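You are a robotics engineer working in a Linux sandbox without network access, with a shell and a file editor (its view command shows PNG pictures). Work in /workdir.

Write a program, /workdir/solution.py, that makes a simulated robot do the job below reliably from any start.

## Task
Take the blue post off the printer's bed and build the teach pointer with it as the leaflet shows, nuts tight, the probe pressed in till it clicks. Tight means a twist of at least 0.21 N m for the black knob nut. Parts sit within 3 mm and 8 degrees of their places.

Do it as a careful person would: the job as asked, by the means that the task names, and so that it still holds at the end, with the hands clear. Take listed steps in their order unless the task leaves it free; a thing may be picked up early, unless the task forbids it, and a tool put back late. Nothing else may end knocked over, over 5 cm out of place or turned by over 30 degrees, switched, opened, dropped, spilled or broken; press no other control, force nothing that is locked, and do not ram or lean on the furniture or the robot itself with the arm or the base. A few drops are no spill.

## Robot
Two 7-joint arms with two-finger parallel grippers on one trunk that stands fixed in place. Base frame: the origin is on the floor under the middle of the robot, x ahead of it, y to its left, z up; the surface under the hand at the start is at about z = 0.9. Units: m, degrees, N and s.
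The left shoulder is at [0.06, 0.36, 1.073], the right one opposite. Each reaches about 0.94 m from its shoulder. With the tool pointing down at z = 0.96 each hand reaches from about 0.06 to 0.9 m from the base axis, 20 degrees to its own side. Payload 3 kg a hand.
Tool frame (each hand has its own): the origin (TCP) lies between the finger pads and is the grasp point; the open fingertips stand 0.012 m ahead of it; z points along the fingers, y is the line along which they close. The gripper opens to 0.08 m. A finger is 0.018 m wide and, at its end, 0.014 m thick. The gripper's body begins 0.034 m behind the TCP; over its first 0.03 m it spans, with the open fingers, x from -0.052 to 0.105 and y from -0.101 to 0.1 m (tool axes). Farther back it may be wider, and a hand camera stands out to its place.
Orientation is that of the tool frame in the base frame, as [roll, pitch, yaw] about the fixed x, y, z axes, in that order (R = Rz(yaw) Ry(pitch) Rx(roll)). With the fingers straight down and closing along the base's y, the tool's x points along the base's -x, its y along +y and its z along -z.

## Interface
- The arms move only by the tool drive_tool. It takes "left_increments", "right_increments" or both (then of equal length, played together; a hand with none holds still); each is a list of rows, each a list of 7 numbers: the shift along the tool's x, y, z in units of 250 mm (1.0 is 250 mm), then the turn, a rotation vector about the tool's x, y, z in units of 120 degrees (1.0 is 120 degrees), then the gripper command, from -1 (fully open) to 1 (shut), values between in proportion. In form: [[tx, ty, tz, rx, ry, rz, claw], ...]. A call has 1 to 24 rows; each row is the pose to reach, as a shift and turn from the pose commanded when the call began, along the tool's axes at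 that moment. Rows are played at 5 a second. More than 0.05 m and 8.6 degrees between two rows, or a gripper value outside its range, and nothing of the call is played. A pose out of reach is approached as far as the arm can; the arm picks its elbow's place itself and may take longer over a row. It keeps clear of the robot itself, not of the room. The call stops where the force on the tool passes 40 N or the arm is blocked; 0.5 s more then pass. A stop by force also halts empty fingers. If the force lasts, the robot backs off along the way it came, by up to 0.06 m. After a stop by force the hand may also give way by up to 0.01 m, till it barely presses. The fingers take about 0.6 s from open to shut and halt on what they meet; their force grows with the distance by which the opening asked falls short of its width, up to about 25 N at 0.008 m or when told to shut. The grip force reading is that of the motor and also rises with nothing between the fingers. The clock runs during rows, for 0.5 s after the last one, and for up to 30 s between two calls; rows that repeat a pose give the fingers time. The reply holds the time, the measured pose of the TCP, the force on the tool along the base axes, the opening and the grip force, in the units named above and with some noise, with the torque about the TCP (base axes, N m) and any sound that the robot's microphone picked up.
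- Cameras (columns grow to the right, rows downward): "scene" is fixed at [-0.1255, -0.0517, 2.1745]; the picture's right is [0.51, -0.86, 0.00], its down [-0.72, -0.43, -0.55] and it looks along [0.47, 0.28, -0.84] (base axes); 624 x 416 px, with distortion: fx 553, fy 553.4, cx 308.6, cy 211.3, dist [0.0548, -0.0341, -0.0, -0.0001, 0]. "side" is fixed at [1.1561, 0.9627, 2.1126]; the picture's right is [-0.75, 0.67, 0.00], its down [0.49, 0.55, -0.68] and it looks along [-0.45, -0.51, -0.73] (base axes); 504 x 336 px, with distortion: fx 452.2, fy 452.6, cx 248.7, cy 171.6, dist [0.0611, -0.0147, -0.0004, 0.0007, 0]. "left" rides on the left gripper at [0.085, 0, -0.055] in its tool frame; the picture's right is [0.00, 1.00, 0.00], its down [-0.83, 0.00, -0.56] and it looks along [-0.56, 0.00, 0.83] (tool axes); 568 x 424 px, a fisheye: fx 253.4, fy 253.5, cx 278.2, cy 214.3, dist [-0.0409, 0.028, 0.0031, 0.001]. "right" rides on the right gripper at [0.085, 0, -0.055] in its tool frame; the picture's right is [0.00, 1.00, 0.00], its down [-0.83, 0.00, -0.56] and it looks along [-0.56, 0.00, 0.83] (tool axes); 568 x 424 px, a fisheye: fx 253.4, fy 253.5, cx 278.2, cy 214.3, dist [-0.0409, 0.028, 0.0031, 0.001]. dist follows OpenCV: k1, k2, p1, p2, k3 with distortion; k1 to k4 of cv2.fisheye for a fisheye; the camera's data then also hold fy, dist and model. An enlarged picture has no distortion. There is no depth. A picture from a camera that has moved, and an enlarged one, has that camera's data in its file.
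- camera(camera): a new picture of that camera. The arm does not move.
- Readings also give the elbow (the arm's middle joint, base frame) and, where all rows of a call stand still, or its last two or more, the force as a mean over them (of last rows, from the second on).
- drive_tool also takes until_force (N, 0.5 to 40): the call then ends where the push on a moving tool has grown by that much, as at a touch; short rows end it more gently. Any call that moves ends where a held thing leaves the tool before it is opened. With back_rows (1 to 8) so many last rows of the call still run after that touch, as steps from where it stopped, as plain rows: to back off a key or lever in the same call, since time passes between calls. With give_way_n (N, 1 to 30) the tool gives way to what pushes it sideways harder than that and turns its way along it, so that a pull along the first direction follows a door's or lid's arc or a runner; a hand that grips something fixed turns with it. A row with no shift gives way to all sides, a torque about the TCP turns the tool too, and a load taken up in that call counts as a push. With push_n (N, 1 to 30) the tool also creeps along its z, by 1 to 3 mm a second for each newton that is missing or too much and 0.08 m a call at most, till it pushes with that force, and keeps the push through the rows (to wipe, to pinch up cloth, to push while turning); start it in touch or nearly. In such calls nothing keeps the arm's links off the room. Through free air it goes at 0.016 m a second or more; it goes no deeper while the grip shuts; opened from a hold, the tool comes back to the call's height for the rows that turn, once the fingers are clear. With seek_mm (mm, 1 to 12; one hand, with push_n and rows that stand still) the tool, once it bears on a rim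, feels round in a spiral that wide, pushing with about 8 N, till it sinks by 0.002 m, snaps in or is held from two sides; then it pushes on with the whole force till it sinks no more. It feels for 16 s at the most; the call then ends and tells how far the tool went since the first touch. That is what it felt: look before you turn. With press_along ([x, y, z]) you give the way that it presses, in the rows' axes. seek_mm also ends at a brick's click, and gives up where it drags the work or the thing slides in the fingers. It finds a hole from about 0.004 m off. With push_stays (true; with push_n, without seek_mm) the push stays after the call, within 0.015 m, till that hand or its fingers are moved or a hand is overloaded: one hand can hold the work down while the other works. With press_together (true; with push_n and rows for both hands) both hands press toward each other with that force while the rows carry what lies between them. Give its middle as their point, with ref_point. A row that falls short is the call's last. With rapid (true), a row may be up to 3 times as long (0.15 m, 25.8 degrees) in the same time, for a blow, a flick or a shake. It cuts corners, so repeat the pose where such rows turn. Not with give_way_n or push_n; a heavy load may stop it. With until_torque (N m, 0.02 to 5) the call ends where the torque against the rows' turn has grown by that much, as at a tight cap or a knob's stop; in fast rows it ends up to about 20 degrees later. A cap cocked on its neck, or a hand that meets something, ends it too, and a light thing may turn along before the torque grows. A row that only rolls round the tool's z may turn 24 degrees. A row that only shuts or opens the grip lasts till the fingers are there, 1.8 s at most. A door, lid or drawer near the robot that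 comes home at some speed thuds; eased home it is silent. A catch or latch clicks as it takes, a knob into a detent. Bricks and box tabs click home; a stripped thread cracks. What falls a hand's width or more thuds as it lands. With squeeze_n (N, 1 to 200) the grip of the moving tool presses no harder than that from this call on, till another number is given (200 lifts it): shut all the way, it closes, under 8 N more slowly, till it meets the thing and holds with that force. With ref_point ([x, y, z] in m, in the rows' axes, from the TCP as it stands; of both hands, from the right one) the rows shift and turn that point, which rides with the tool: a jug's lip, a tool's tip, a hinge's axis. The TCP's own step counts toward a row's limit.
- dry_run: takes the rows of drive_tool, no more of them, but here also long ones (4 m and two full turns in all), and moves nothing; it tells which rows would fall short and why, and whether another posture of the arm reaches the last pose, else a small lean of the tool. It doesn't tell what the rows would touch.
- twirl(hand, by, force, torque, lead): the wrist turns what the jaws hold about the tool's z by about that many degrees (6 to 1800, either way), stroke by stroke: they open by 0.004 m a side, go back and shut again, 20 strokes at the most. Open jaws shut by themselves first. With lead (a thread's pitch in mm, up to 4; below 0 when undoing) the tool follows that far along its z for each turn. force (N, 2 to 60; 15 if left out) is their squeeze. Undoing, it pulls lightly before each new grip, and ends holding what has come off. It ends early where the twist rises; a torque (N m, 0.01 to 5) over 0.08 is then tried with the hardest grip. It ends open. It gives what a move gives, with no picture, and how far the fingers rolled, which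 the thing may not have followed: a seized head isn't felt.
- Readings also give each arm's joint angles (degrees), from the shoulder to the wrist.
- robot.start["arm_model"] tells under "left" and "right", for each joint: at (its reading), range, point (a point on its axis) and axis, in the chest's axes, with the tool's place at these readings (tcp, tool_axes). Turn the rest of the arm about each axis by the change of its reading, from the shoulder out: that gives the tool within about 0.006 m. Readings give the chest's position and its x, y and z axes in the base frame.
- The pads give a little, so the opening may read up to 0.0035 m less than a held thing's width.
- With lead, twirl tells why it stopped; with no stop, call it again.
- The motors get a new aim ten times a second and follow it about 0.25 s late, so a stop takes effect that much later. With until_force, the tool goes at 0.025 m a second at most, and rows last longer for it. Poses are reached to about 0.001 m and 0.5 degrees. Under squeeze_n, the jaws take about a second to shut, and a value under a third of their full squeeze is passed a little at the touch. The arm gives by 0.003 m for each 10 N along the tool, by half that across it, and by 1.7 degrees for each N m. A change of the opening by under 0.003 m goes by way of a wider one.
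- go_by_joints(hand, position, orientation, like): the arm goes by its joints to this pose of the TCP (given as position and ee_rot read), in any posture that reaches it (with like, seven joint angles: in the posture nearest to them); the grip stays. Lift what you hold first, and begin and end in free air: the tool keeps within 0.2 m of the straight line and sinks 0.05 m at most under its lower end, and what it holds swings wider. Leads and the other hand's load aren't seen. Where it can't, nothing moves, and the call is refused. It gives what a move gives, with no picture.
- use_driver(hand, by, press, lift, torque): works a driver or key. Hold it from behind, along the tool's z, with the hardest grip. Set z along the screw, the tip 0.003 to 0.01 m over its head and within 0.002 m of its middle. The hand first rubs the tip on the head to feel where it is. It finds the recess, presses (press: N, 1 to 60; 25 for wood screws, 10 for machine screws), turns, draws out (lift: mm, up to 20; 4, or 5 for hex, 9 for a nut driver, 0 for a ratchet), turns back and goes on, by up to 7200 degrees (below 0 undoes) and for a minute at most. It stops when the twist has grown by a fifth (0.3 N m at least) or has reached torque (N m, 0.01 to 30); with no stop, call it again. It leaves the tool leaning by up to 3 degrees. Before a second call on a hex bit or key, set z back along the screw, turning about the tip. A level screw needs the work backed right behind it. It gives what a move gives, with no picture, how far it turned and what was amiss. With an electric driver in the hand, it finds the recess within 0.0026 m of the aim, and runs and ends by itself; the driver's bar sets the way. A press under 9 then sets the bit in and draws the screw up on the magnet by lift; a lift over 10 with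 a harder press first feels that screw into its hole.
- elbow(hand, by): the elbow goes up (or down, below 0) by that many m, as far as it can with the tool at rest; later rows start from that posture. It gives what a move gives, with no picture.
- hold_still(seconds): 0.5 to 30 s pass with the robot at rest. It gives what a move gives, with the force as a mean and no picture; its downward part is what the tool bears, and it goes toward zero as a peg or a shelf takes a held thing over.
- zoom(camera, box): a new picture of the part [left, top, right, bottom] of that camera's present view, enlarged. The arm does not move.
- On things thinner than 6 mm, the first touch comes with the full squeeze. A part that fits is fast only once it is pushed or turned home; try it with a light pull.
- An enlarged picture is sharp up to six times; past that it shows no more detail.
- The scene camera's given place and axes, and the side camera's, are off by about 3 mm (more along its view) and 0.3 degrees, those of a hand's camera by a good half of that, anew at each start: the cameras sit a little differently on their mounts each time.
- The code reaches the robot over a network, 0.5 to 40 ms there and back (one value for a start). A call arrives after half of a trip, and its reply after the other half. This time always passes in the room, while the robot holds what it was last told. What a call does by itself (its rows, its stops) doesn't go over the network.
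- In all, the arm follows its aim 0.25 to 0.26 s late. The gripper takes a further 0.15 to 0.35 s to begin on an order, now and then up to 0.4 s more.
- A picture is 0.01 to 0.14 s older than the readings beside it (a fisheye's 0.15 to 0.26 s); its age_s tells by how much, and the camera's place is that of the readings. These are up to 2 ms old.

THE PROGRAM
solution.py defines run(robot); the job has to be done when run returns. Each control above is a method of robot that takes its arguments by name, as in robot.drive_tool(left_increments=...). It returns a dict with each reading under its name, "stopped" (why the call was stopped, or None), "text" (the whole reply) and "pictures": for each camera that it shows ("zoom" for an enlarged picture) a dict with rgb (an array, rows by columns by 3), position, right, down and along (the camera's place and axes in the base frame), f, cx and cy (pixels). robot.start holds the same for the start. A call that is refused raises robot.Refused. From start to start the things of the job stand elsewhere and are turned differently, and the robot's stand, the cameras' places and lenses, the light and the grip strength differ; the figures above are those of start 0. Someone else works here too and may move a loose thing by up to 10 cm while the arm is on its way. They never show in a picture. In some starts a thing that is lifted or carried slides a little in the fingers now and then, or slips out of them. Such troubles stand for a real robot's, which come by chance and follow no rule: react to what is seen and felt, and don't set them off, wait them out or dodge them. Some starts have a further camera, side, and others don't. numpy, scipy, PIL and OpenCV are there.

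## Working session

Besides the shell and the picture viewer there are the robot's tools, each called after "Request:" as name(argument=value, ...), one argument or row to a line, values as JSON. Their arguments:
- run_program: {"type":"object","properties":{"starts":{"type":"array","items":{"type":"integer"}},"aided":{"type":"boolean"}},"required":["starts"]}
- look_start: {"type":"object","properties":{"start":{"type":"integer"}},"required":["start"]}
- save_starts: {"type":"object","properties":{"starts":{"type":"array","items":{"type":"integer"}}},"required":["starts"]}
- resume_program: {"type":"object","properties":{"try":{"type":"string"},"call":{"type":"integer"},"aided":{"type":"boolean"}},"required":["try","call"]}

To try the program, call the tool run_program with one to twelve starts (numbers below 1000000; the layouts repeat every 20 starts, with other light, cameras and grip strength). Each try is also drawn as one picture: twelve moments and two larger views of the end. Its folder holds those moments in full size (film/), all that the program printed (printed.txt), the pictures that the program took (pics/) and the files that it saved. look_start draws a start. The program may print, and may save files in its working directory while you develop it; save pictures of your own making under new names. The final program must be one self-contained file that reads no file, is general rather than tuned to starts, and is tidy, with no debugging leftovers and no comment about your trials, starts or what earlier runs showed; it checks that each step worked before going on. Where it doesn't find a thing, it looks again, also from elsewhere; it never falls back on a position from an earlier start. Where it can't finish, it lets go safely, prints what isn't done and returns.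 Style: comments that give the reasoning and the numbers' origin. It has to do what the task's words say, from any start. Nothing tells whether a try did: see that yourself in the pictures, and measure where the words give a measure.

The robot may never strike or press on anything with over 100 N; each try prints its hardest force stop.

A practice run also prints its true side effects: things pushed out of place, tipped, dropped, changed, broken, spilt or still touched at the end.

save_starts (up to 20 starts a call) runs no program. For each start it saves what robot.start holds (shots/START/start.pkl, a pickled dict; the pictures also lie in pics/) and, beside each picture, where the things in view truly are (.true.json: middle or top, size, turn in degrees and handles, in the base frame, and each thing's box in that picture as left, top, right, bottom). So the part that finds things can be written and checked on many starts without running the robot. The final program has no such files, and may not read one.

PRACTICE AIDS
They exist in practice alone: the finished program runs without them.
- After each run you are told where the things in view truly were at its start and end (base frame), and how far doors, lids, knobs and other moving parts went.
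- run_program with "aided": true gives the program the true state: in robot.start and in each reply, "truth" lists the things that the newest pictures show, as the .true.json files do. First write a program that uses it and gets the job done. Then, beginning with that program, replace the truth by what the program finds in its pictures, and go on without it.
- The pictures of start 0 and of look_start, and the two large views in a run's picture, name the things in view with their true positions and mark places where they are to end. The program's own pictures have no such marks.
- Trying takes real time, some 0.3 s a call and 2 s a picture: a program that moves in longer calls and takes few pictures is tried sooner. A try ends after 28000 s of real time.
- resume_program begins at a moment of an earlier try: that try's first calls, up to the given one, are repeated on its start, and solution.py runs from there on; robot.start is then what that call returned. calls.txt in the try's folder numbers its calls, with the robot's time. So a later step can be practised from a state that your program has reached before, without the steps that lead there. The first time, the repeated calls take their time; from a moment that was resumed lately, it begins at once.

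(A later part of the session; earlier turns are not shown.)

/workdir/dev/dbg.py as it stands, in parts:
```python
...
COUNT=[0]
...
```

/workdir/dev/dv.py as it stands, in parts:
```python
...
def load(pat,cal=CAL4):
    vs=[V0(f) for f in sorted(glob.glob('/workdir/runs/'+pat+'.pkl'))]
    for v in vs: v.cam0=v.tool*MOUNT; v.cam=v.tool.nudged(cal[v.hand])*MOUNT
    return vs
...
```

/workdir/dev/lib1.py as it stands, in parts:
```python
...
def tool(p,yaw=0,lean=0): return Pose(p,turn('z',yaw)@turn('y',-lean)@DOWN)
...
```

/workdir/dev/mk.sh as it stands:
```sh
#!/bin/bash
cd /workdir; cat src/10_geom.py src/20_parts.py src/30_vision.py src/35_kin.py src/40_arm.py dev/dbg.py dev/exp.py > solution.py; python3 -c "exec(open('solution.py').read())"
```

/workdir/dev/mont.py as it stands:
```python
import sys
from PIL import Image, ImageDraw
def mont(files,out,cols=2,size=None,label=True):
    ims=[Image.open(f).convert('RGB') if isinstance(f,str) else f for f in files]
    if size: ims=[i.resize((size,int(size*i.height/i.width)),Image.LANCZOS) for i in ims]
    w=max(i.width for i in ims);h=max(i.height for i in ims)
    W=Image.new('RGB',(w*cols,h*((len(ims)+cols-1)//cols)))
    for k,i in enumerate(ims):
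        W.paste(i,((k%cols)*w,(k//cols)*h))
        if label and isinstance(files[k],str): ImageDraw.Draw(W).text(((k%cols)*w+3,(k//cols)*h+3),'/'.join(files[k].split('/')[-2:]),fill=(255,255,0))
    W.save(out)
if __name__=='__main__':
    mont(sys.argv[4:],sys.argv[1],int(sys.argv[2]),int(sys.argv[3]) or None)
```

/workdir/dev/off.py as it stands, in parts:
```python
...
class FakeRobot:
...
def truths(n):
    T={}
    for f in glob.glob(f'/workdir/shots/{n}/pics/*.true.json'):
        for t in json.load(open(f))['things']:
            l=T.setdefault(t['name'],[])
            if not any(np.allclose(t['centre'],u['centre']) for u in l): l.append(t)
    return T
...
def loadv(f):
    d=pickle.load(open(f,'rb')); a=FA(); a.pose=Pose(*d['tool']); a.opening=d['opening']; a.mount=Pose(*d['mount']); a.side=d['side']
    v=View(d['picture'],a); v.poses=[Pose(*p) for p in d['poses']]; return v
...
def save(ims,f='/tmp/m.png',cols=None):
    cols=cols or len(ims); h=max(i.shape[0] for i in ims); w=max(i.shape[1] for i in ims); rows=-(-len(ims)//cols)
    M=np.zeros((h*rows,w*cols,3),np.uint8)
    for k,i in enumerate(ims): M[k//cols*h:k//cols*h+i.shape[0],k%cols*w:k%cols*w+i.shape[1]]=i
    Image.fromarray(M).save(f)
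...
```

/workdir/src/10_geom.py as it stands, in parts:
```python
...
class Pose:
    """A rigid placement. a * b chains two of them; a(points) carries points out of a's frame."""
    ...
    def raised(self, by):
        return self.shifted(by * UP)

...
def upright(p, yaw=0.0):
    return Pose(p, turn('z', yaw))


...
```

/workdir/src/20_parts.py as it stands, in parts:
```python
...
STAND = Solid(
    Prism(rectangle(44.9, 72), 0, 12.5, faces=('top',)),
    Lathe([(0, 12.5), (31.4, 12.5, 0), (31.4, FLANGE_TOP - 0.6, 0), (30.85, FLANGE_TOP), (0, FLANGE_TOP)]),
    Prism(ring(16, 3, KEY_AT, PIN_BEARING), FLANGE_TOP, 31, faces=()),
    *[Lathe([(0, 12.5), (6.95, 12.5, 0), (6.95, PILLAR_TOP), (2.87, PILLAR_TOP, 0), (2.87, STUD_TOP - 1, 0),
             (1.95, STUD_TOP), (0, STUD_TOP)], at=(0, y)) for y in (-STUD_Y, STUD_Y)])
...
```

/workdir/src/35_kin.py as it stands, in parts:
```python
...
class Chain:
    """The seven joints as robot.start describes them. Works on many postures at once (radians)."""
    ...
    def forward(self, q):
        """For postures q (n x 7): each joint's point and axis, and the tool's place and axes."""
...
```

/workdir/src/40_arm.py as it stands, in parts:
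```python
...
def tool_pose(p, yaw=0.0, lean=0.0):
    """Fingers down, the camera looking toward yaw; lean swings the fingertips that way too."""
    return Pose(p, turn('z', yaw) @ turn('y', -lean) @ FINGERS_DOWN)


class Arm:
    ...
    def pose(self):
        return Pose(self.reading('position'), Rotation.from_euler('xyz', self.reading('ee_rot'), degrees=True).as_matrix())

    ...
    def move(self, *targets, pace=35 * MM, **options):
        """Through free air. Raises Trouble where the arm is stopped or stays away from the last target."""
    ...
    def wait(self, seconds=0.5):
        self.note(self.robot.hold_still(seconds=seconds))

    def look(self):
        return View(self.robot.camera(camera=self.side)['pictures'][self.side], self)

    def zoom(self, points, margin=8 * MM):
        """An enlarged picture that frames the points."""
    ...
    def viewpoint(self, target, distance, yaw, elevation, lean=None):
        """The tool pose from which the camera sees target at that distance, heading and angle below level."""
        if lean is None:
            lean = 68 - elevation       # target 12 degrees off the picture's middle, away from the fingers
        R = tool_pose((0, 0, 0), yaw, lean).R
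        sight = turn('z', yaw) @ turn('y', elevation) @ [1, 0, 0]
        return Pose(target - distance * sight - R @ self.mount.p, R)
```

```bash
cd /workdir && python3 dev/mont.py /tmp/m.png 2 700 start0/pics/000_scene.png start0/pics/000_side.png start0/pics/000_left.png start0/pics/000_right.png; ls runs/007_start4 runs/007_start4/pics runs/008_start4 | head -80; python3 - <<'E'
import json
d=json.load(open('shots/0/pics/000_scene.true.json'))
for t in d['things']: print({k:v for k,v in t.items() if k!='box'})
E
```

```text
runs/007_start4:
calls.txt
film
film.png
pics
printed.txt
solution.py
v001_front.pkl
v001_front.png
v002_front.pkl
v002_front.png
v003_front.pkl
v003_front.png
v004_front.pkl
v004_front.png
v005_post.pkl
v005_post.png
v006_held.pkl
v006_held.png

runs/007_start4/pics:
067_left.json
067_left.png
068_right.json
068_right.png
074_left.json
074_left.png
075_left.json
075_left.png
078_left.json
078_left.png
082_left.json
082_left.png
085_left.json
085_left.png
089_zoom.json
089_zoom.png
096_left.json
096_left.png
097_left.json
097_left.png

runs/008_start4:
calls.txt
film
film.png
pics
printed.txt
solution.py
v001_post.pkl
v001_post.png
v002_post.pkl
v002_post.png
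v003_held.pkl
v003_held.png
v004_on.pkl
v004_on.png
{'name': 'blue printed part', 'centre': [0.719, 0.168, 1.058], 'size': [0.063, 0.063, 0.138], 'yaw': 127.0, 'tilt': 0, 'foot_top_z': [0.989, 1.127]}
{'name': 'pin adapter', 'centre': [0.3, 0.32, 0.915], 'size': [0.058, 0.058, 0.022], 'yaw': -70.0, 'tilt': 0, 'foot_top_z': [0.904, 0.926]}
{'name': 'clamp yoke', 'centre': [0.385, 0.29, 0.919], 'size': [0.139, 0.057, 0.01], 'yaw': -90.0, 'tilt': 0, 'foot_top_z': [0.914, 0.924]}
{'name': 'grip collar', 'centre': [0.401, -0.015, 0.93], 'size': [0.054, 0.053, 0.052], 'yaw': -117.0, 'tilt': 0, 'foot_top_z': [0.904, 0.956]}
{'name': 'nose cap', 'centre': [0.314, 0.24, 0.923], 'size': [0.041, 0.04, 0.039], 'yaw': 18.0, 'tilt': 0, 'foot_top_z': [0.904, 0.943]}
{'name': 'tip guard', 'centre': [0.263, 0.039, 0.927], 'size': [0.02, 0.02, 0.046], 'yaw': 73.0, 'tilt': 0, 'foot_top_z': [0.904, 0.95]}
{'name': 'black knob nut', 'centre': [0.423, -0.146, 0.909], 'size': [0.028, 0.027, 0.019], 'yaw': -101.0, 'tilt': 0, 'foot_top_z': [0.9, 0.919]}
{'name': 'black knob nut', 'centre': [0.221, 0.256, 0.911], 'size': [0.028, 0.027, 0.019], 'yaw': 71.0, 'tilt': 49, 'foot_top_z': [0.89, 0.932]}
{'name': 'steel probe', 'centre': [0.38, -0.075, 0.93], 'size': [0.013, 0.013, 0.052], 'yaw': -90.0, 'tilt': 0, 'foot_top_z': [0.904, 0.956]}
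{'name': 'print key', 'centre': [0.604, -0.107, 1.061], 'handles': [[0.6, -0.107, 1.061]], 'moves': 'slides', 'axis': [1.0, 0.0, 0.0], 'now': -0.0, 'shut_open': [0.0, 0.003]}
{'name': 'stop key', 'centre': [0.604, -0.144, 1.061], 'handles': [[0.6, -0.144, 1.061]], 'moves': 'slides', 'axis': [1.0, 0.0, 0.0], 'now': -0.0, 'shut_open': [0.0, 0.003]}
{'name': 'head cable chain', 'centre': [0.71, 0.209, 1.22], 'moves': 'slides', 'axis': [0.0, 1.0, 0.0], 'now': 0.0, 'shut_open': [0.0, 0.055]}
{'name': 'heat key', 'centre': [0.604, -0.107, 1.03], 'handles': [[0.6, -0.107, 1.03]], 'moves': 'slides', 'axis': [1.0, 0.0, 0.0], 'now': -0.0, 'shut_open': [0.0, 0.003]}
{'name': 'feed key', 'centre': [0.604, -0.144, 1.03], 'handles': [[0.6, -0.144, 1.03]], 'moves': 'slides', 'axis': [1.0, 0.0, 0.0], 'now': -0.0, 'shut_open': [0.0, 0.003]}
{'name': 'bed key', 'centre': [0.604, -0.107, 0.999], 'handles': [[0.6, -0.107, 0.999]], 'moves': 'slides', 'axis': [1.0, 0.0, 0.0], 'now': -0.0, 'shut_open': [0.0, 0.003]}
{'name': 'home key', 'centre': [0.604, -0.144, 0.999], 'handles': [[0.6, -0.144, 0.999]], 'moves': 'slides', 'axis': [1.0, 0.0, 0.0], 'now': -0.0, 'shut_open': [0.0, 0.003]}
```

View /tmp/m.png

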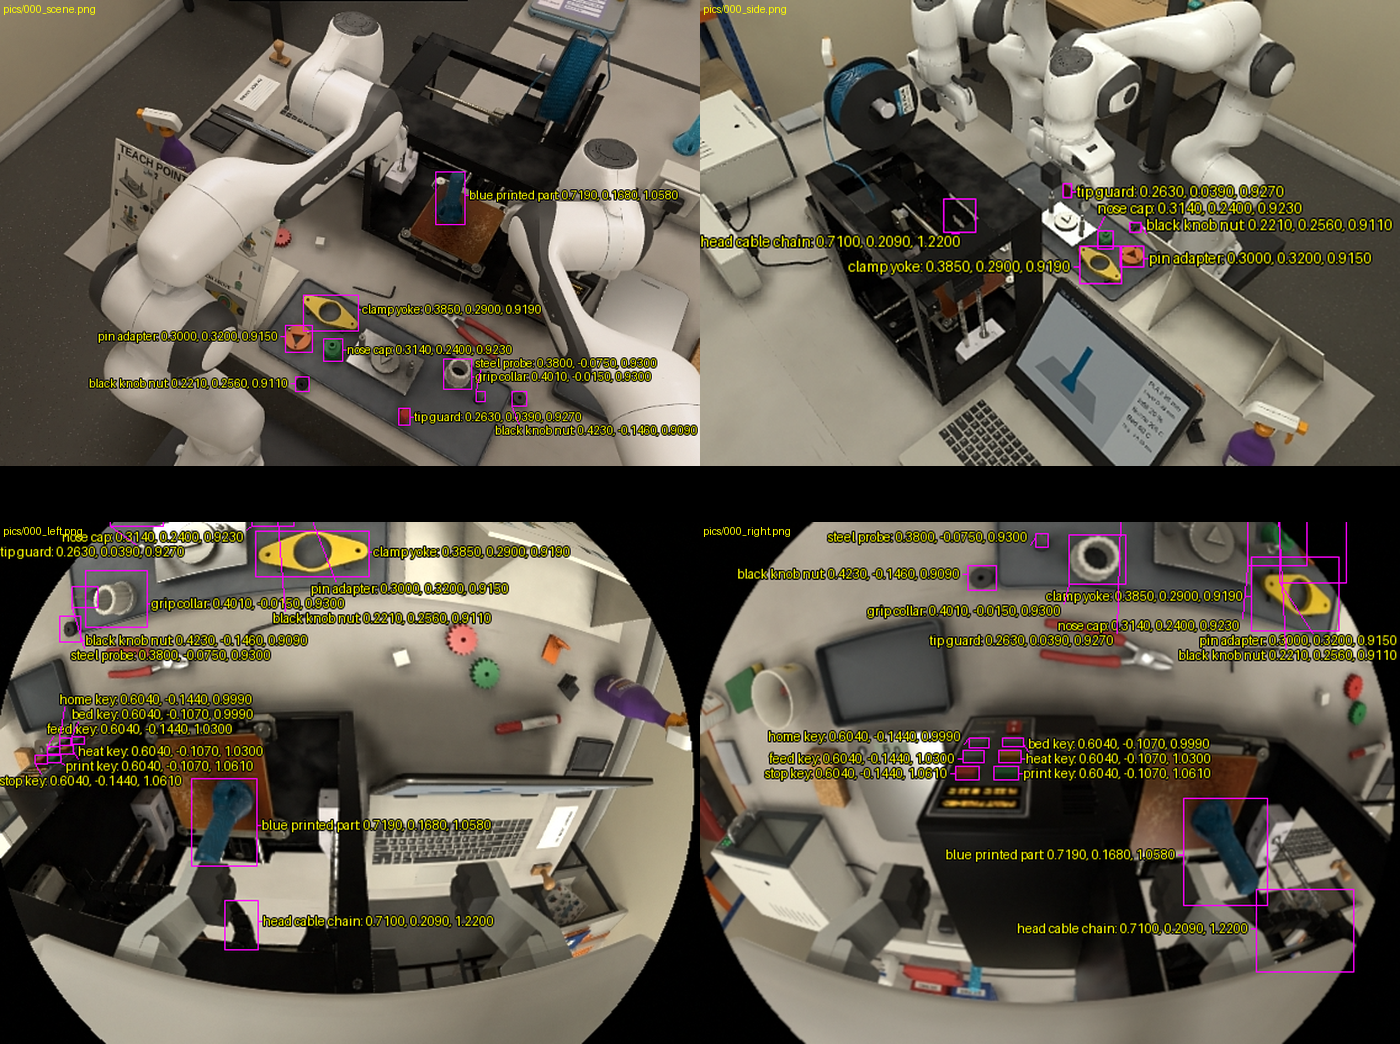

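```bash
cd /workdir && python3 - <<'E'
exec(open('dev/off.py').read())
for n in range(20):
    T=truths(n); r=FakeRobot(n)
    y=T.get('clamp yoke'); 
    if not y: print(n,'no yoke',list(T)); continue
    s=np.array(y[0]['centre'][:2])-[.035,.16]
    out=f"{n:2d} S{np.round(s*1000).astype(int)} yawY{y[0]['yaw']:.0f} "
    for k,nm in [('po','blue printed part'),('ad','pin adapter'),('co','grip collar'),('ca','nose cap'),('gu','tip guard'),('nu','black knob nut'),('pr','steel probe')]:
        for t in T.get(nm,[]):
            d=np.round((np.array(t['centre'][:2])-s)*1000).astype(int)
            out+=f"{k}({d[0]},{d[1]}{',t%d'%t['tilt'] if t['tilt'] else ''}) "
    print(out, 'side' in r.start['pictures'])
E
sed -n '/^# ---- development aids/,$p' runs/008_start4/solution.py | tail -45; python3 dev/mont.py /tmp/m.png 3 560 runs/007_start4/v00*.png
```

```text
 0 S[350 130] yawY-90 po(369,38) ad(-50,190) co(51,-145) ca(-36,110) gu(-87,-91) nu(73,-276) nu(-129,126,t49) pr(30,-205)  True
 1 S[350 -20] yawY-90 po(367,28) ad(-50,190) co(54,-124) ca(-55,110) gu(-73,-141) nu(-96,-232) nu(68,-325) pr(30,-205)  True
 2 S[400 -70] yawY-90 po(385,19) ad(-50,190) co(-36,-149) ca(-55,110) gu(107,-195) nu(114,-114) nu(104,-65) pr(30,-205)  True
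 3 S[350  80] yawY-90 po(348,41) ad(-50,213) co(29,-293) ca(-43,119) gu(58,-172) nu(-128,-125,t51) nu(-78,2) pr(30,-205)  True
 4 S[550  30] yawY-90 po(298,37) ad(-50,190) co(64,-316) ca(115,201) gu(111,-116) nu(-15,-172) nu(99,0,t12) pr(30,-205)  True
 5 S[500 -20] yawY-90 po(322,12) ad(-76,203) co(30,-135) ca(-75,123) gu(-95,-9) nu(54,-315) nu(112,-146) pr(30,-205)  True
 6 S[450  30] yawY-90 po(383,34) ad(-63,211) co(-30,-117) ca(120,39) gu(72,-270) nu(-79,52) nu(-34,-317) pr(30,-205)  True
 7 S[350  80] yawY-90 po(346,7) ad(-50,190) co(16,-122) ca(115,84) gu(111,-82) nu(-89,-1) nu(76,-15) pr(30,-205)  True
 8 S[550  30] yawY-90 po(316,-20) ad(-50,190) co(-6,-151) ca(-55,110) gu(-80,-49) nu(115,-238) nu(58,-293) pr(30,-205)  True
 9 S[350 -20] yawY-90 po(346,7) ad(-31,-132) co(59,-134) ca(114,222) gu(74,-271) nu(-48,-273,t9) nu(57,-330) pr(30,-205)  True
10 S[400  30] yawY-90 po(320,18) ad(-50,190) co(3,-320) ca(-55,110) gu(-136,-158) nu(108,-159) nu(-8,-172) pr(30,-205)  True
11 S[400 -20] yawY-90 po(301,51) ad(-72,193) co(21,-151) ca(-56,288) gu(105,-76) nu(58,-322) nu(-23,-343) pr(30,-205)  True
12 S[350  30] yawY-90 po(338,57) ad(-70,199) co(-51,-346) ca(-55,110) gu(72,-243) nu(76,34) nu(-128,-117,t49) pr(30,-205)  True
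13 S[500 -20] yawY-90 po(308,-33) ad(-69,226) co(-25,-296) ca(120,28) gu(76,-164) nu(67,-118) nu(-94,-166) pr(30,-205)  True
14 S[450  30] yawY-90 po(349,-17) ad(-63,212) co(30,-135) ca(-81,59) gu(-78,-43) nu(-22,-228) nu(-120,-202,t11) pr(30,-205)  True
15 S[350 130] yawY-90 po(312,-25) ad(-57,198) co(22,-151) ca(-55,110) gu(-89,-219) nu(3,-282) nu(-94,-76) pr(30,-205)  True
16 S[350  80] yawY-90 po(346,7) ad(-60,224) co(-54,-327) ca(-69,140) gu(107,-107) nu(95,-268,t12) nu(-98,-224) pr(30,-205)  True
17 S[350 -20] yawY-90 po(309,-11) ad(-73,225) co(-20,-128) ca(-85,82) gu(107,-217) nu(-3,-244) nu(49,-274) pr(30,-205)  True
18 S[550  30] yawY-90 po(318,-28) ad(-50,190) co(-4,-126) ca(-83,10) gu(70,-327) nu(106,-254) nu(-94,-203) pr(30,-205)  True
19 S[550  30] yawY-90 po(312,-37) ad(-50,190) co(30,-135) ca(-55,110) gu(-83,4) nu(-127,71,t49) nu(27,-275) pr(30,-205)  True
        if st: break
    print(); rep(arm,tag)
def hole_yaw(views,P):
    zs=np.arange(0,360,1.); sc=np.zeros(360)
    ring_=ring(5.2,40,(24.9,0))
    for v in views:
        eye=P.inv()(v.eye)
        for k in range(360):
            xy=ring_@turn('z',k)[:2,:2].T; r=np.hypot(*xy.T); z=np.interp(r,[15.9,31.9],[51,10.2])
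            pts=np.c_[xy,z]*MM
            vis=(unit(eye-pts)*unit(np.c_[xy/r[:,None]*.93,np.full(40,.365)])).sum(1)>.15
            vis&=v.shows(P(pts))
            uv=v.project(P(pts)); t=unit(np.roll(uv,-1,0)-np.roll(uv,1,0)); n=np.c_[-t[:,1],t[:,0]]
            g=v.sample(v.image,uv+1.5*n).sum(1)-v.sample(v.image,uv-1.5*n).sum(1)
            sc[k]+=(np.abs(g)*vis).sum()
    f=sc.reshape(3,120).sum(0); k=f.argmax(); print('hole',k,f[k]/np.median(f)); return k
def run(robot):
    L,R=resume4(robot)
    stand=upright([.55,.03,.904])
    held=L.pose.inv()*upright([.85,.064,1.0005],114+90)
    L.move(L.aim.shifted([-.06,0,.012]),L.aim.shifted([-.17,0,.03]),pace=.02); rep(L,'out')
    spot=upright([.50,.21,.904],114+90-25); T=spot*held.inv()
    L.swing_to(T.raised(.12),ik(L,T.raised(.12))); rep(L,'sw'); print(L.miss(T.raised(.12)))
    L.move(T.raised(.015),pace=.02); lower(L,held,spot,0,tag='set')
    L.set_opening(.06); L.move(L.aim*Pose([0,0,-.04]),L.aim.raised(.13)*Pose([0,0,-.04])); 
    tall(robot,'left','blue printed part')
    vs=[]
    for yaw,el in [(-60,80),(-60,55)]:
        T=L.viewpoint(spot.p+[0,0,.03],.24,yaw,el); L.move(T) if vs else L.swing_to(T,ik(L,T)); L.wait(); vs.append(L.zoom(spot(POST.corners)))
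    p,q=fit(vs,POST,spot,spread(3,3,0,0,0),reach=4*MM); print(ps(p),q)
    k=hole_yaw(vs,p); p=upright(p.p,p.yaw+k-PIN_BEARING); print('post yaw',wrap(p.yaw,120))
    for v in vs: show(v,'post',[(POST,p)])
    p=upright(p.p,wrap(p.yaw,120))
    G=tool_pose(p.p+[0,0,.118],-75+p.yaw)
    L.move(G.raised(.05)); L.move(G.raised(.01),pace=.01); L.steer(np.zeros(3),G.p+.004*UP); L.steer(np.zeros(3),G.p); L.set_opening(0); rep(L,'shut')
    held=L.pose.inv()*p
    L.move(L.aim.raised(.1),pace=.02); L.wait()
    v=L.zoom((L.pose*held)(POST.corners)); p,q=fit([v],POST,L.pose*held,spread(1,1,1,2,0)); show(v,'held',[(POST,p)])
    h2=L.pose.inv()*p; print('held change',held.step_to(h2)*[1e3,1e3,1e3,57,57,57],q); held=h2
    tall(robot,'left','blue printed part'); print(ps(p))
    seat=stand*Pose([0,0,.0375]); T=seat*held.inv()
    L.move(T.raised(.065)); L.move(T.raised(.025),pace=.015)
    lower(L,held,seat,.010,tag='post'); tall(robot,'left','blue printed part','pin adapter')
    show(L.look(),'on')
    L.set_opening(.06); L.move(L.aim.raised(.06),pace=.015); tall(robot,'left','blue printed part','pin adapter')
```

View /tmp/m.png

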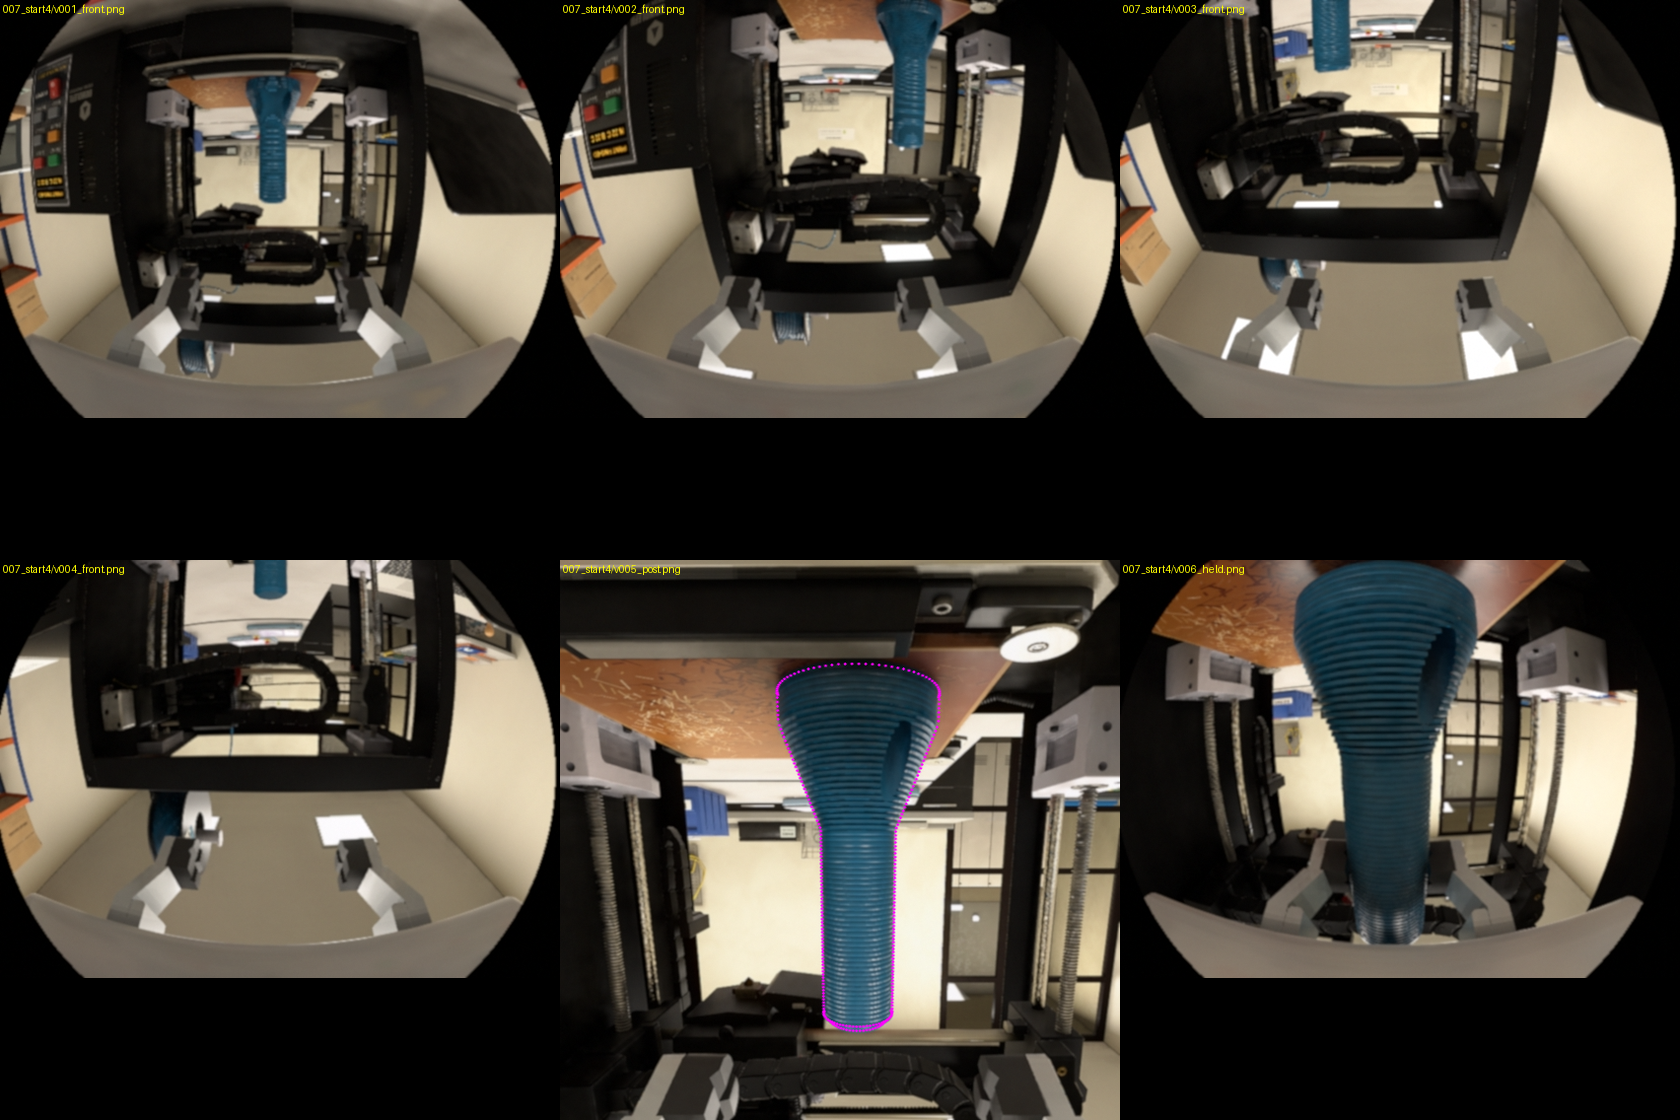

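```bash
cd /workdir && python3 - <<'E'
exec(open('dev/off.py').read())
for n in range(20):
    s=FakeRobot(n).start; T=truths(n); st=np.array(T['clamp yoke'][0]['centre'][:2])-[.035,.16]
    print(n,(st*1000).round(),np.round(np.array(s['left_position'])*1000),np.round(np.array(s['right_position'])*1000),np.round(s['chest position'],3))
s=FakeRobot(0).start
print(s.keys()); print({k:v for k,v in s['pictures']['left'].items() if k!='rgb'})
for side in ('left','right'):
    C=Chain(s,side); P,A,t,R=C.forward(np.radians([[0,0,0,90,0,90,0]])); print(side,np.round(P[0]*1000).tolist(),np.round(A[0]).tolist(),t*1000)
E
ls runs/027_start4 runs/026_start4 runs/025_start4 | head -70
```

```text
0 [350. 130.] [ 543.  328. 1292.] [ 540.  -75. 1245.] [ 0.   -0.    1.07]
1 [350. -20.] [ 551.  170. 1206.] [ 694. -360. 1206.] [0.   0.   1.07]
2 [400. -70.] [ 472.  112. 1295.] [ 561. -290. 1253.] [0.   0.   1.07]
3 [350.  80.] [ 581.  352. 1273.] [ 469. -126. 1284.] [ 0.   -0.    1.07]
4 [550.  30.] [ 561.  319. 1238.] [ 550. -183. 1296.] [0.   0.   1.07]
5 [500. -20.] [ 584.  188. 1251.] [ 583. -331. 1291.] [-0.    0.    1.07]
6 [450.  30.] [ 521.  339. 1258.] [ 547. -156. 1206.] [ 0.   -0.    1.07]
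7 [350.  80.] [ 392.  285. 1280.] [ 694. -360. 1166.] [0.   0.   1.07]
8 [550.  30.] [ 600.  269. 1283.] [ 452. -175. 1300.] [-0.   -0.    1.07]
9 [350. -20.] [ 506.  169. 1254.] [ 694. -360. 1166.] [0.   0.   1.07]
10 [400.  30.] [ 539.  191. 1307.] [ 478. -210. 1281.] [-0.    0.    1.07]
11 [400. -20.] [ 540.  147. 1216.] [ 483. -245. 1286.] [-0.   -0.    1.07]
12 [350.  30.] [ 538.  320. 1276.] [ 570. -204. 1263.] [ 0.   -0.    1.07]
13 [500. -20.] [ 622.  153. 1232.] [ 458. -247. 1249.] [ 0.   -0.    1.07]
14 [450.  30.] [ 514.  152. 1279.] [ 536. -296. 1203.] [ 0.   -0.    1.07]
15 [350. 130.] [ 500.  352. 1268.] [ 480.  -73. 1294.] [0.   0.   1.07]
16 [350.  80.] [ 556.  383. 1237.] [ 573. -360. 1237.] [-0.   -0.    1.07]
17 [350. -20.] [ 477.   90. 1213.] [ 573. -360. 1213.] [-0.    0.    1.07]
18 [550.  30.] [ 503.  231. 1280.] [ 542. -198. 1207.] [-0.   -0.    1.07]
19 [550.  30.] [ 633.  256. 1221.] [ 586. -190. 1307.] [ 0.   -0.    1.07]
dict_keys(['stopped', 'text', 'clock', 'left_position', 'left_ee_rot', 'left_wrist_force', 'left_torque', 'left_gripper_width', 'left_grasp_force', 'left_joint angles', 'left_elbow', 'right_position', 'right_ee_rot', 'right_wrist_force', 'right_torque', 'right_gripper_width', 'right_grasp_force', 'right_joint angles', 'right_elbow', 'chest position', 'chest axes', 'pictures', 'arm_model'])
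{'position': array([0.46, 0.33, 1.35]), 'right': array([0., 1., 0.]), 'down': array([ 0.83, -0.  ,  0.56]), 'along': array([ 0.56, -0.  , -0.83]), 'f': 253.4, 'cx': 278.2, 'cy': 214.3, 'fy': 253.5, 'dist': array([-0.04,  0.03,  0.  ,  0.  ]), 'model': 'fisheye', 'age_s': 0.239}
left [[60.0, 360.0, 1073.0], [60.0, 360.0, 1073.0], [60.0, 360.0, 1389.0], [143.0, 360.0, 1389.0], [527.0, 360.0, 1472.0], [527.0, 360.0, 1472.0], [615.0, 360.0, 1365.0]] [[0.0, 0.0, -1.0], [0.0, 1.0, 0.0], [-0.0, -0.0, -1.0], [0.0, 1.0, -0.0], [-1.0, 0.0, 0.0], [0.0, 1.0, -0.0], [-0.0, 0.0, 1.0]] [[ 614.72  359.83 1264.59]]
right [[60.0, -360.0, 1073.0], [60.0, -360.0, 1073.0], [60.0, -360.0, 1389.0], [143.0, -360.0, 1389.0], [527.0, -360.0, 1472.0], [527.0, -360.0, 1472.0], [615.0, -360.0, 1364.0]] [[0.0, 0.0, 1.0], [0.0, 1.0, 0.0], [0.0, 0.0, 1.0], [0.0, 1.0, 0.0], [1.0, -0.0, -0.0], [0.0, 1.0, -0.0], [-0.0, 0.0, -1.0]] [[ 614.54 -360.27 1264.5 ]]
runs/025_start4:
calls.txt
film
film.png
pics
printed.txt
solution.py
v001_pre.pkl
v001_pre.png
v002_post.pkl
v002_post.png

runs/026_start4:
calls.txt
film
film.png
pics
printed.txt
solution.py

runs/027_start4:
calls.txt
film
film.png
pics
printed.txt
solution.py
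v001_ho.pkl
v001_ho.png
v002_ho.pkl
v002_ho.png
v003_ho.pkl
v003_ho.png
```

```bash
cd /workdir && cat > dev/exp.py <<'E'
def keep(view,name):
    COUNT[0]+=1
    pickle.dump(dict(picture=view.picture,tool=(view.tool.p,view.tool.R),opening=view.opening,mount=(view.arm.mount.p,view.arm.mount.R),side=view.arm.side,poses=[]),open(f'v{COUNT[0]:03d}_{name}.pkl','wb'))
def run(robot):
    L,R=Arm(robot,'left'),Arm(robot,'right')
    T=[t for t in robot.start['truth'] if t['name']=='clamp yoke'][0]
    S=np.array([T['centre'][0]-.035,T['centre'][1]-.16,.904])
    for a in (R,L):
        a.move(Pose([.36,*a.aim.p[1:]],a.aim.R))
    R.move(tool_pose([.36,-.42,1.3]))
    L.move(tool_pose([.36,.05,1.28])); L.wait()
    keep(L.look(),'first')
    fing=np.array([[x,y,z] for x in(-.01,.012) for y in(-.06,.06) for z in(.012,-.02)])
    keep(L.zoom(L.pose(fing),0.002),'fingers')
    keep(L.zoom(upright(S)(STAND.corners)),'stand')
    def station(a,y):
        c=S+[0,y,0]
        a.move(a.viewpoint(c,.36,0,73,-12)); a.wait()
        keep(a.zoom(c+np.array([[x,yy,0] for x in(-.16,.17) for yy in(-.2,.2)]),0),'survey')
    station(L,.05)
    keep(L.zoom(S+np.array([[x,y,z] for x in(.24,.43) for y in(-.11,.11) for z in(.08,.23)]),0),'bed')
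    station(L,.2)
    keep(L.look(),'wide')
    keep(L.zoom(S+np.array([[x,y,z] for x,z in((-.11,0),(.085,.265)) for y in(.3,.5)]),0),'leaflet')
    L.move(L.aim.raised(.08)); L.move(tool_pose([.3,.58,1.33]))
    station(R,-.3)
    keep(R.zoom(R.pose(fing),0.002),'fingers')
    station(R,-.12)
    keep(R.look(),'wide')
    print(robot.hold_still(seconds=.5)['clock'])
E
sh dev/mk.sh
```

```text
(no output)
```

Request:
run_program(
  starts=[0,1,4,11],
  aided=true,
)

```text
start 0: the program ran to its end; ended at 27 s after 28 calls; force stops 0; side effects: none; picture: runs/028_start0/film.png
truly, at the start (base frame, m): blue printed part middle [0.719, 0.168, 1.058], turned 127.0 degrees; pin adapter middle [0.3, 0.32, 0.915], turned -70.0 degrees; clamp yoke middle [0.385, 0.29, 0.919], turned -90.0 degrees; grip collar middle [0.401, -0.015, 0.93], turned -117.0 degrees; nose cap middle [0.314, 0.24, 0.923], turned 18.0 degrees; tip guard middle [0.263, 0.039, 0.927], turned 73.0 degrees; black knob nut middle [0.423, -0.146, 0.909], turned -101.0 degrees; black knob nut middle [0.221, 0.256, 0.911], turned 71.0 degrees; steel probe middle [0.38, -0.075, 0.93], turned -90.0 degrees; print key middle [0.604, -0.107, 1.061], slid to -0.0 (shut 0.0, open 0.003); stop key middle [0.604, -0.144, 1.061], slid to -0.0 (shut 0.0, open 0.003); head cable chain middle [0.71, 0.209, 1.22], slid to 0.0 (shut 0.0, open 0.055); heat key middle [0.604, -0.107, 1.03], slid to -0.0 (shut 0.0, open 0.003); feed key middle [0.604, -0.144, 1.03], slid to -0.0 (shut 0.0, open 0.003); bed key middle [0.604, -0.107, 0.999], slid to -0.0 (shut 0.0, open 0.003); home key middle [0.604, -0.144, 0.999], slid to -0.0 (shut 0.0, open 0.003)
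truly, at the end (base frame, m): blue printed part middle [0.719, 0.168, 1.058], turned 127.0 degrees; pin adapter middle [0.3, 0.32, 0.915], turned -70.0 degrees; clamp yoke middle [0.385, 0.29, 0.919], turned -90.0 degrees; grip collar middle [0.401, -0.015, 0.93], turned -117.0 degrees; nose cap middle [0.314, 0.24, 0.923], turned 18.0 degrees; tip guard middle [0.263, 0.039, 0.927], turned 73.0 degrees; black knob nut middle [0.423, -0.146, 0.909], turned -101.0 degrees; black knob nut middle [0.221, 0.256, 0.911], turned 71.0 degrees; steel probe middle [0.38, -0.075, 0.93], turned -90.0 degrees; flange stand middle [0.35, 0.13, 0.946], turned -90.0 degrees; pointer kit tray middle [0.34, 0.13, 0.907], turned -90.0 degrees; print key middle [0.604, -0.107, 1.061], slid to -0.0 (shut 0.0, open 0.003); heat key middle [0.604, -0.107, 1.03], slid to -0.0 (shut 0.0, open 0.003); pliers middle [0.523, 0.01, 0.908], turned 82.0 degrees; stop key middle [0.604, -0.144, 1.061], slid to -0.0 (shut 0.0, open 0.003); pointer leaflet middle [0.349, 0.622, 1.033], turned -90.0 degrees
truly, parts that move: print key slides from 0 (shut) to 3 (open) mm: -0 at the start, -0 to -0 on the way, -0 at the end; stop key slides from 0 (shut) to 3 (open) mm: -0 at the start, -0 to -0 on the way, -0 at the end; head cable chain slides from 0 (shut) to 55 (open) mm: 0 at the start, 0 to 0 on the way, 0 at the end; heat key slides from 0 (shut) to 3 (open) mm: -0 at the start, -0 to -0 on the way, -0 at the end; feed key slides from 0 (shut) to 3 (open) mm: -0 at the start, -0 to -0 on the way, -0 at the end; bed key slides from 0 (shut) to 3 (open) mm: -0 at the start, -0 to -0 on the way, -0 at the end; home key slides from 0 (shut) to 3 (open) mm: -0 at the start, -0 to -0 on the way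, -0 at the end; printer gantry slides from 0 (shut) to 168 (open) mm: 0.1 at the start, 0.1 to 0.1 on the way, 0.1 at the end
26.9

start 1: the program ran to its end; ended at 26 s after 28 calls; force stops 0; side effects: none; picture: runs/028_start1/film.png
truly, at the start (base frame, m): blue printed part middle [0.717, 0.008, 1.058], turned 12.0 degrees; pin adapter middle [0.3, 0.17, 0.915], turned -70.0 degrees; clamp yoke middle [0.385, 0.14, 0.919], turned -90.0 degrees; grip collar middle [0.404, -0.144, 0.93], turned -43.0 degrees; nose cap middle [0.295, 0.09, 0.923], turned -90.0 degrees; tip guard middle [0.277, -0.161, 0.927], turned -60.0 degrees; black knob nut middle [0.254, -0.252, 0.913], turned -140.0 degrees; black knob nut middle [0.418, -0.345, 0.909], turned -6.0 degrees; steel probe middle [0.38, -0.225, 0.93], turned -90.0 degrees; stop key middle [0.6, -0.294, 1.061], slid to -0.0 (shut 0.0, open 0.003); head cable chain middle [0.707, 0.058, 1.22], slid to 0.0 (shut 0.0, open 0.055); print key middle [0.6, -0.257, 1.061], slid to -0.0 (shut 0.0, open 0.003); feed key middle [0.6, -0.294, 1.03], slid to -0.0 (shut 0.0, open 0.003); heat key middle [0.6, -0.257, 1.03], slid to -0.0 (shut 0.0, open 0.003); home key middle [0.6, -0.294, 0.999], slid to -0.0 (shut 0.0, open 0.003); filament printer middle [0.752, -0.049, 1.181], turned -90.0 degrees
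truly, at the end (base frame, m): blue printed part middle [0.717, 0.008, 1.058], turned 12.0 degrees; pin adapter middle [0.3, 0.17, 0.915], turned -70.0 degrees; clamp yoke middle [0.385, 0.14, 0.919], turned -90.0 degrees; grip collar middle [0.404, -0.144, 0.93], turned -43.0 degrees; nose cap middle [0.295, 0.09, 0.923], turned -90.0 degrees; tip guard middle [0.277, -0.161, 0.927], turned -60.0 degrees; black knob nut middle [0.254, -0.252, 0.913], turned -140.0 degrees; black knob nut middle [0.418, -0.345, 0.909], turned -6.0 degrees; steel probe middle [0.38, -0.225, 0.93], turned -90.0 degrees; flange stand middle [0.35, -0.02, 0.946], turned -90.0 degrees; pointer kit tray middle [0.34, -0.02, 0.907], turned -90.0 degrees; print key middle [0.6, -0.257, 1.061], slid to -0.0 (shut 0.0, open 0.003); heat key middle [0.6, -0.257, 1.03], slid to -0.0 (shut 0.0, open 0.003); stop key middle [0.6, -0.294, 1.061], slid to -0.0 (shut 0.0, open 0.003); pliers middle [0.523, -0.14, 0.908], turned 82.0 degrees; pointer leaflet middle [0.328, 0.513, 1.033], turned -89.0 degrees
truly, parts that move: stop key slides from 0 (shut) to 3 (open) mm: -0 at the start, -0 to -0 on the way, -0 at the end; head cable chain slides from 0 (shut) to 55 (open) mm: 0 at the start, 0 to 0 on the way, 0 at the end; print key slides from 0 (shut) to 3 (open) mm: -0 at the start, -0 to -0 on the way, -0 at the end; feed key slides from 0 (shut) to 3 (open) mm: -0 at the start, -0 to -0 on the way, -0 at the end; heat key slides from 0 (shut) to 3 (open) mm: -0 at the start, -0 to -0 on the way, -0 at the end; home key slides from 0 (shut) to 3 (open) mm: -0 at the start, -0 to -0 on the way, -0 at the end; printer gantry slides from 0 (shut) to 168 (open) mm: 0 at the start, 0 to 0 on the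 way, 0 at the end; bed key slides from 0 (shut) to 3 (open) mm: -0 at the start, -0 to -0 on the way, -0 at the end
26.2

start 4: the program ran to its end; ended at 27 s after 28 calls; force stops 0; side effects: none; picture: runs/028_start4/film.png
truly, at the start (base frame, m): blue printed part middle [0.848, 0.067, 1.058], turned 113.0 degrees; pin adapter middle [0.5, 0.22, 0.915], turned -70.0 degrees; clamp yoke middle [0.585, 0.19, 0.919], turned -90.0 degrees; grip collar middle [0.614, -0.286, 0.926], turned 23.0 degrees; nose cap middle [0.665, 0.231, 0.919], turned -56.0 degrees; tip guard middle [0.661, -0.086, 0.923], turned -178.0 degrees; black knob nut middle [0.535, -0.142, 0.913], turned 68.0 degrees; black knob nut middle [0.649, 0.03, 0.911], turned 139.0 degrees; steel probe middle [0.58, -0.175, 0.93], turned -90.0 degrees; print key middle [0.795, -0.212, 1.061], slid to -0.0 (shut 0.0, open 0.003); stop key middle [0.796, -0.249, 1.061], slid to -0.0 (shut 0.0, open 0.003); pointer leaflet middle [0.539, 0.561, 1.033], turned -93.0 degrees; heat key middle [0.795, -0.212, 1.03], slid to -0.0 (shut 0.0, open 0.003); printed gear middle [0.7, 0.4, 0.908], turned -90.0 degrees; feed key middle [0.796, -0.249, 1.03], slid to -0.0 (shut 0.0, open 0.003); printed test cube middle [0.735, 0.31, 0.91], turned 21.0 degrees
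truly, at the end (base frame, m): blue printed part middle [0.848, 0.067, 1.058], turned 113.0 degrees; pin adapter middle [0.5, 0.22, 0.915], turned -70.0 degrees; clamp yoke middle [0.585, 0.19, 0.919], turned -90.0 degrees; grip collar middle [0.614, -0.286, 0.926], turned 23.0 degrees; nose cap middle [0.665, 0.231, 0.919], turned -56.0 degrees; tip guard middle [0.661, -0.086, 0.923], turned -178.0 degrees; black knob nut middle [0.535, -0.142, 0.913], turned 68.0 degrees; black knob nut middle [0.649, 0.03, 0.911], turned 139.0 degrees; steel probe middle [0.58, -0.175, 0.93], turned -90.0 degrees; flange stand middle [0.55, 0.03, 0.946], turned -90.0 degrees; pointer kit tray middle [0.54, 0.03, 0.907], turned -90.0 degrees; print key middle [0.795, -0.212, 1.061], slid to -0.0 (shut 0.0, open 0.003); heat key middle [0.795, -0.212, 1.03], slid to -0.0 (shut 0.0, open 0.003); stop key middle [0.796, -0.249, 1.061], slid to -0.0 (shut 0.0, open 0.003); pliers middle [0.723, -0.09, 0.908], turned 82.0 degrees; bed key middle [0.795, -0.212, 0.999], slid to -0.0 (shut 0.0, open 0.003)
truly, parts that move: print key slides from 0 (shut) to 3 (open) mm: -0 at the start, -0 to -0 on the way, -0 at the end; stop key slides from 0 (shut) to 3 (open) mm: -0 at the start, -0 to -0 on the way, -0 at the end; heat key slides from 0 (shut) to 3 (open) mm: -0 at the start, -0 to -0 on the way, -0 at the end; feed key slides from 0 (shut) to 3 (open) mm: -0 at the start, -0 to -0 on the way, -0 at the end; head cable chain slides from 0 (shut) to 55 (open) mm: 0 at the start, 0 to 0 on the way, 0 at the end; laptop lid turns from 0 (shut) to 135 (open) degrees: 128.1 at the start, 128.1 to 128.1 on the way, 128.1 at the end; print bed slides from 0 (shut) to 170 (open) mm: 170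 at the start, 170 to 170 on the way, 170 at the end; home key slides from 0 (shut) to 3 (open) mm: -0 at the start, -0 to -0 on the way, -0 at the end
27.5

start 11: the program ran to its end; ended at 25 s after 28 calls; force stops 0; side effects: none; picture: runs/028_start11/film.png
truly, at the start (base frame, m): blue printed part middle [0.701, 0.031, 1.058], turned 85.0 degrees; pin adapter middle [0.328, 0.173, 0.915], turned 103.0 degrees; clamp yoke middle [0.435, 0.14, 0.919], turned -90.0 degrees; grip collar middle [0.421, -0.171, 0.93], turned -80.0 degrees; nose cap middle [0.344, 0.268, 0.919], turned -170.0 degrees; tip guard middle [0.505, -0.096, 0.923], turned -152.0 degrees; black knob nut middle [0.458, -0.342, 0.909], turned 114.0 degrees; black knob nut middle [0.377, -0.363, 0.909], turned -164.0 degrees; steel probe middle [0.43, -0.225, 0.93], turned -90.0 degrees; head cable chain middle [0.76, 0.059, 1.22], slid to 0.0 (shut 0.0, open 0.055); print key middle [0.654, -0.257, 1.061], slid to -0.0 (shut 0.0, open 0.003); stop key middle [0.654, -0.294, 1.061], slid to -0.0 (shut 0.0, open 0.003); heat key middle [0.654, -0.257, 1.03], slid to -0.0 (shut 0.0, open 0.003); feed key middle [0.654, -0.294, 1.03], slid to -0.0 (shut 0.0, open 0.003); printer gantry middle [0.808, -0.02, 1.219], slid to 0.0001 (shut 0.0, open 0.168); hex key middle [0.55, 0.09, 0.902], turned -78.0 degrees
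truly, at the end (base frame, m): blue printed part middle [0.701, 0.031, 1.058], turned 85.0 degrees; pin adapter middle [0.328, 0.173, 0.915], turned 103.0 degrees; clamp yoke middle [0.435, 0.14, 0.919], turned -90.0 degrees; grip collar middle [0.421, -0.171, 0.93], turned -80.0 degrees; nose cap middle [0.344, 0.268, 0.919], turned -170.0 degrees; tip guard middle [0.505, -0.096, 0.923], turned -152.0 degrees; black knob nut middle [0.458, -0.342, 0.909], turned 114.0 degrees; black knob nut middle [0.377, -0.363, 0.909], turned -164.0 degrees; steel probe middle [0.43, -0.225, 0.93], turned -90.0 degrees; flange stand middle [0.4, -0.02, 0.946], turned -90.0 degrees; pointer kit tray middle [0.39, -0.02, 0.907], turned -90.0 degrees; pliers middle [0.573, -0.14, 0.908], turned 82.0 degrees; heat key middle [0.654, -0.257, 1.03], slid to -0.0 (shut 0.0, open 0.003); bed key middle [0.654, -0.257, 0.999], slid to -0.0 (shut 0.0, open 0.003); feed key middle [0.654, -0.294, 1.03], slid to -0.0 (shut 0.0, open 0.003); pointer leaflet middle [0.396, 0.515, 1.033], turned -89.0 degrees
truly, parts that move: head cable chain slides from 0 (shut) to 55 (open) mm: 0 at the start, 0 to 0 on the way, 0 at the end; print key slides from 0 (shut) to 3 (open) mm: -0 at the start, -0 to -0 on the way, -0 at the end; stop key slides from 0 (shut) to 3 (open) mm: -0 at the start, -0 to -0 on the way, -0 at the end; heat key slides from 0 (shut) to 3 (open) mm: -0 at the start, -0 to -0 on the way, -0 at the end; feed key slides from 0 (shut) to 3 (open) mm: -0 at the start, -0 to -0 on the way, -0 at the end; printer gantry slides from 0 (shut) to 168 (open) mm: 0.1 at the start, 0.1 to 0.1 on the way, 0.1 at the end; print bed slides from 0 (shut) to 170 (open) mm: 170 at the start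, 170 to 170 on the way, 170 at the end; bed adhesive spray trigger turns from 0 (shut) to 20 (open) degrees: -0 at the start, -0 to -0 on the way, -0 at the end
25.1
```

```bash
cd /workdir && python3 - <<'E'
exec(open('dev/off.py').read())
for n in (0,11):
    ims=[cv2.resize(loadv(f).rgb,(470,470*loadv(f).rgb.shape[0]//loadv(f).rgb.shape[1]),interpolation=cv2.INTER_AREA) for f in sorted(glob.glob(f'runs/028_start{n}/v*.pkl'))]
    save(ims,f'/tmp/m{n}.png',4)
E
```

```text
(no output)
```

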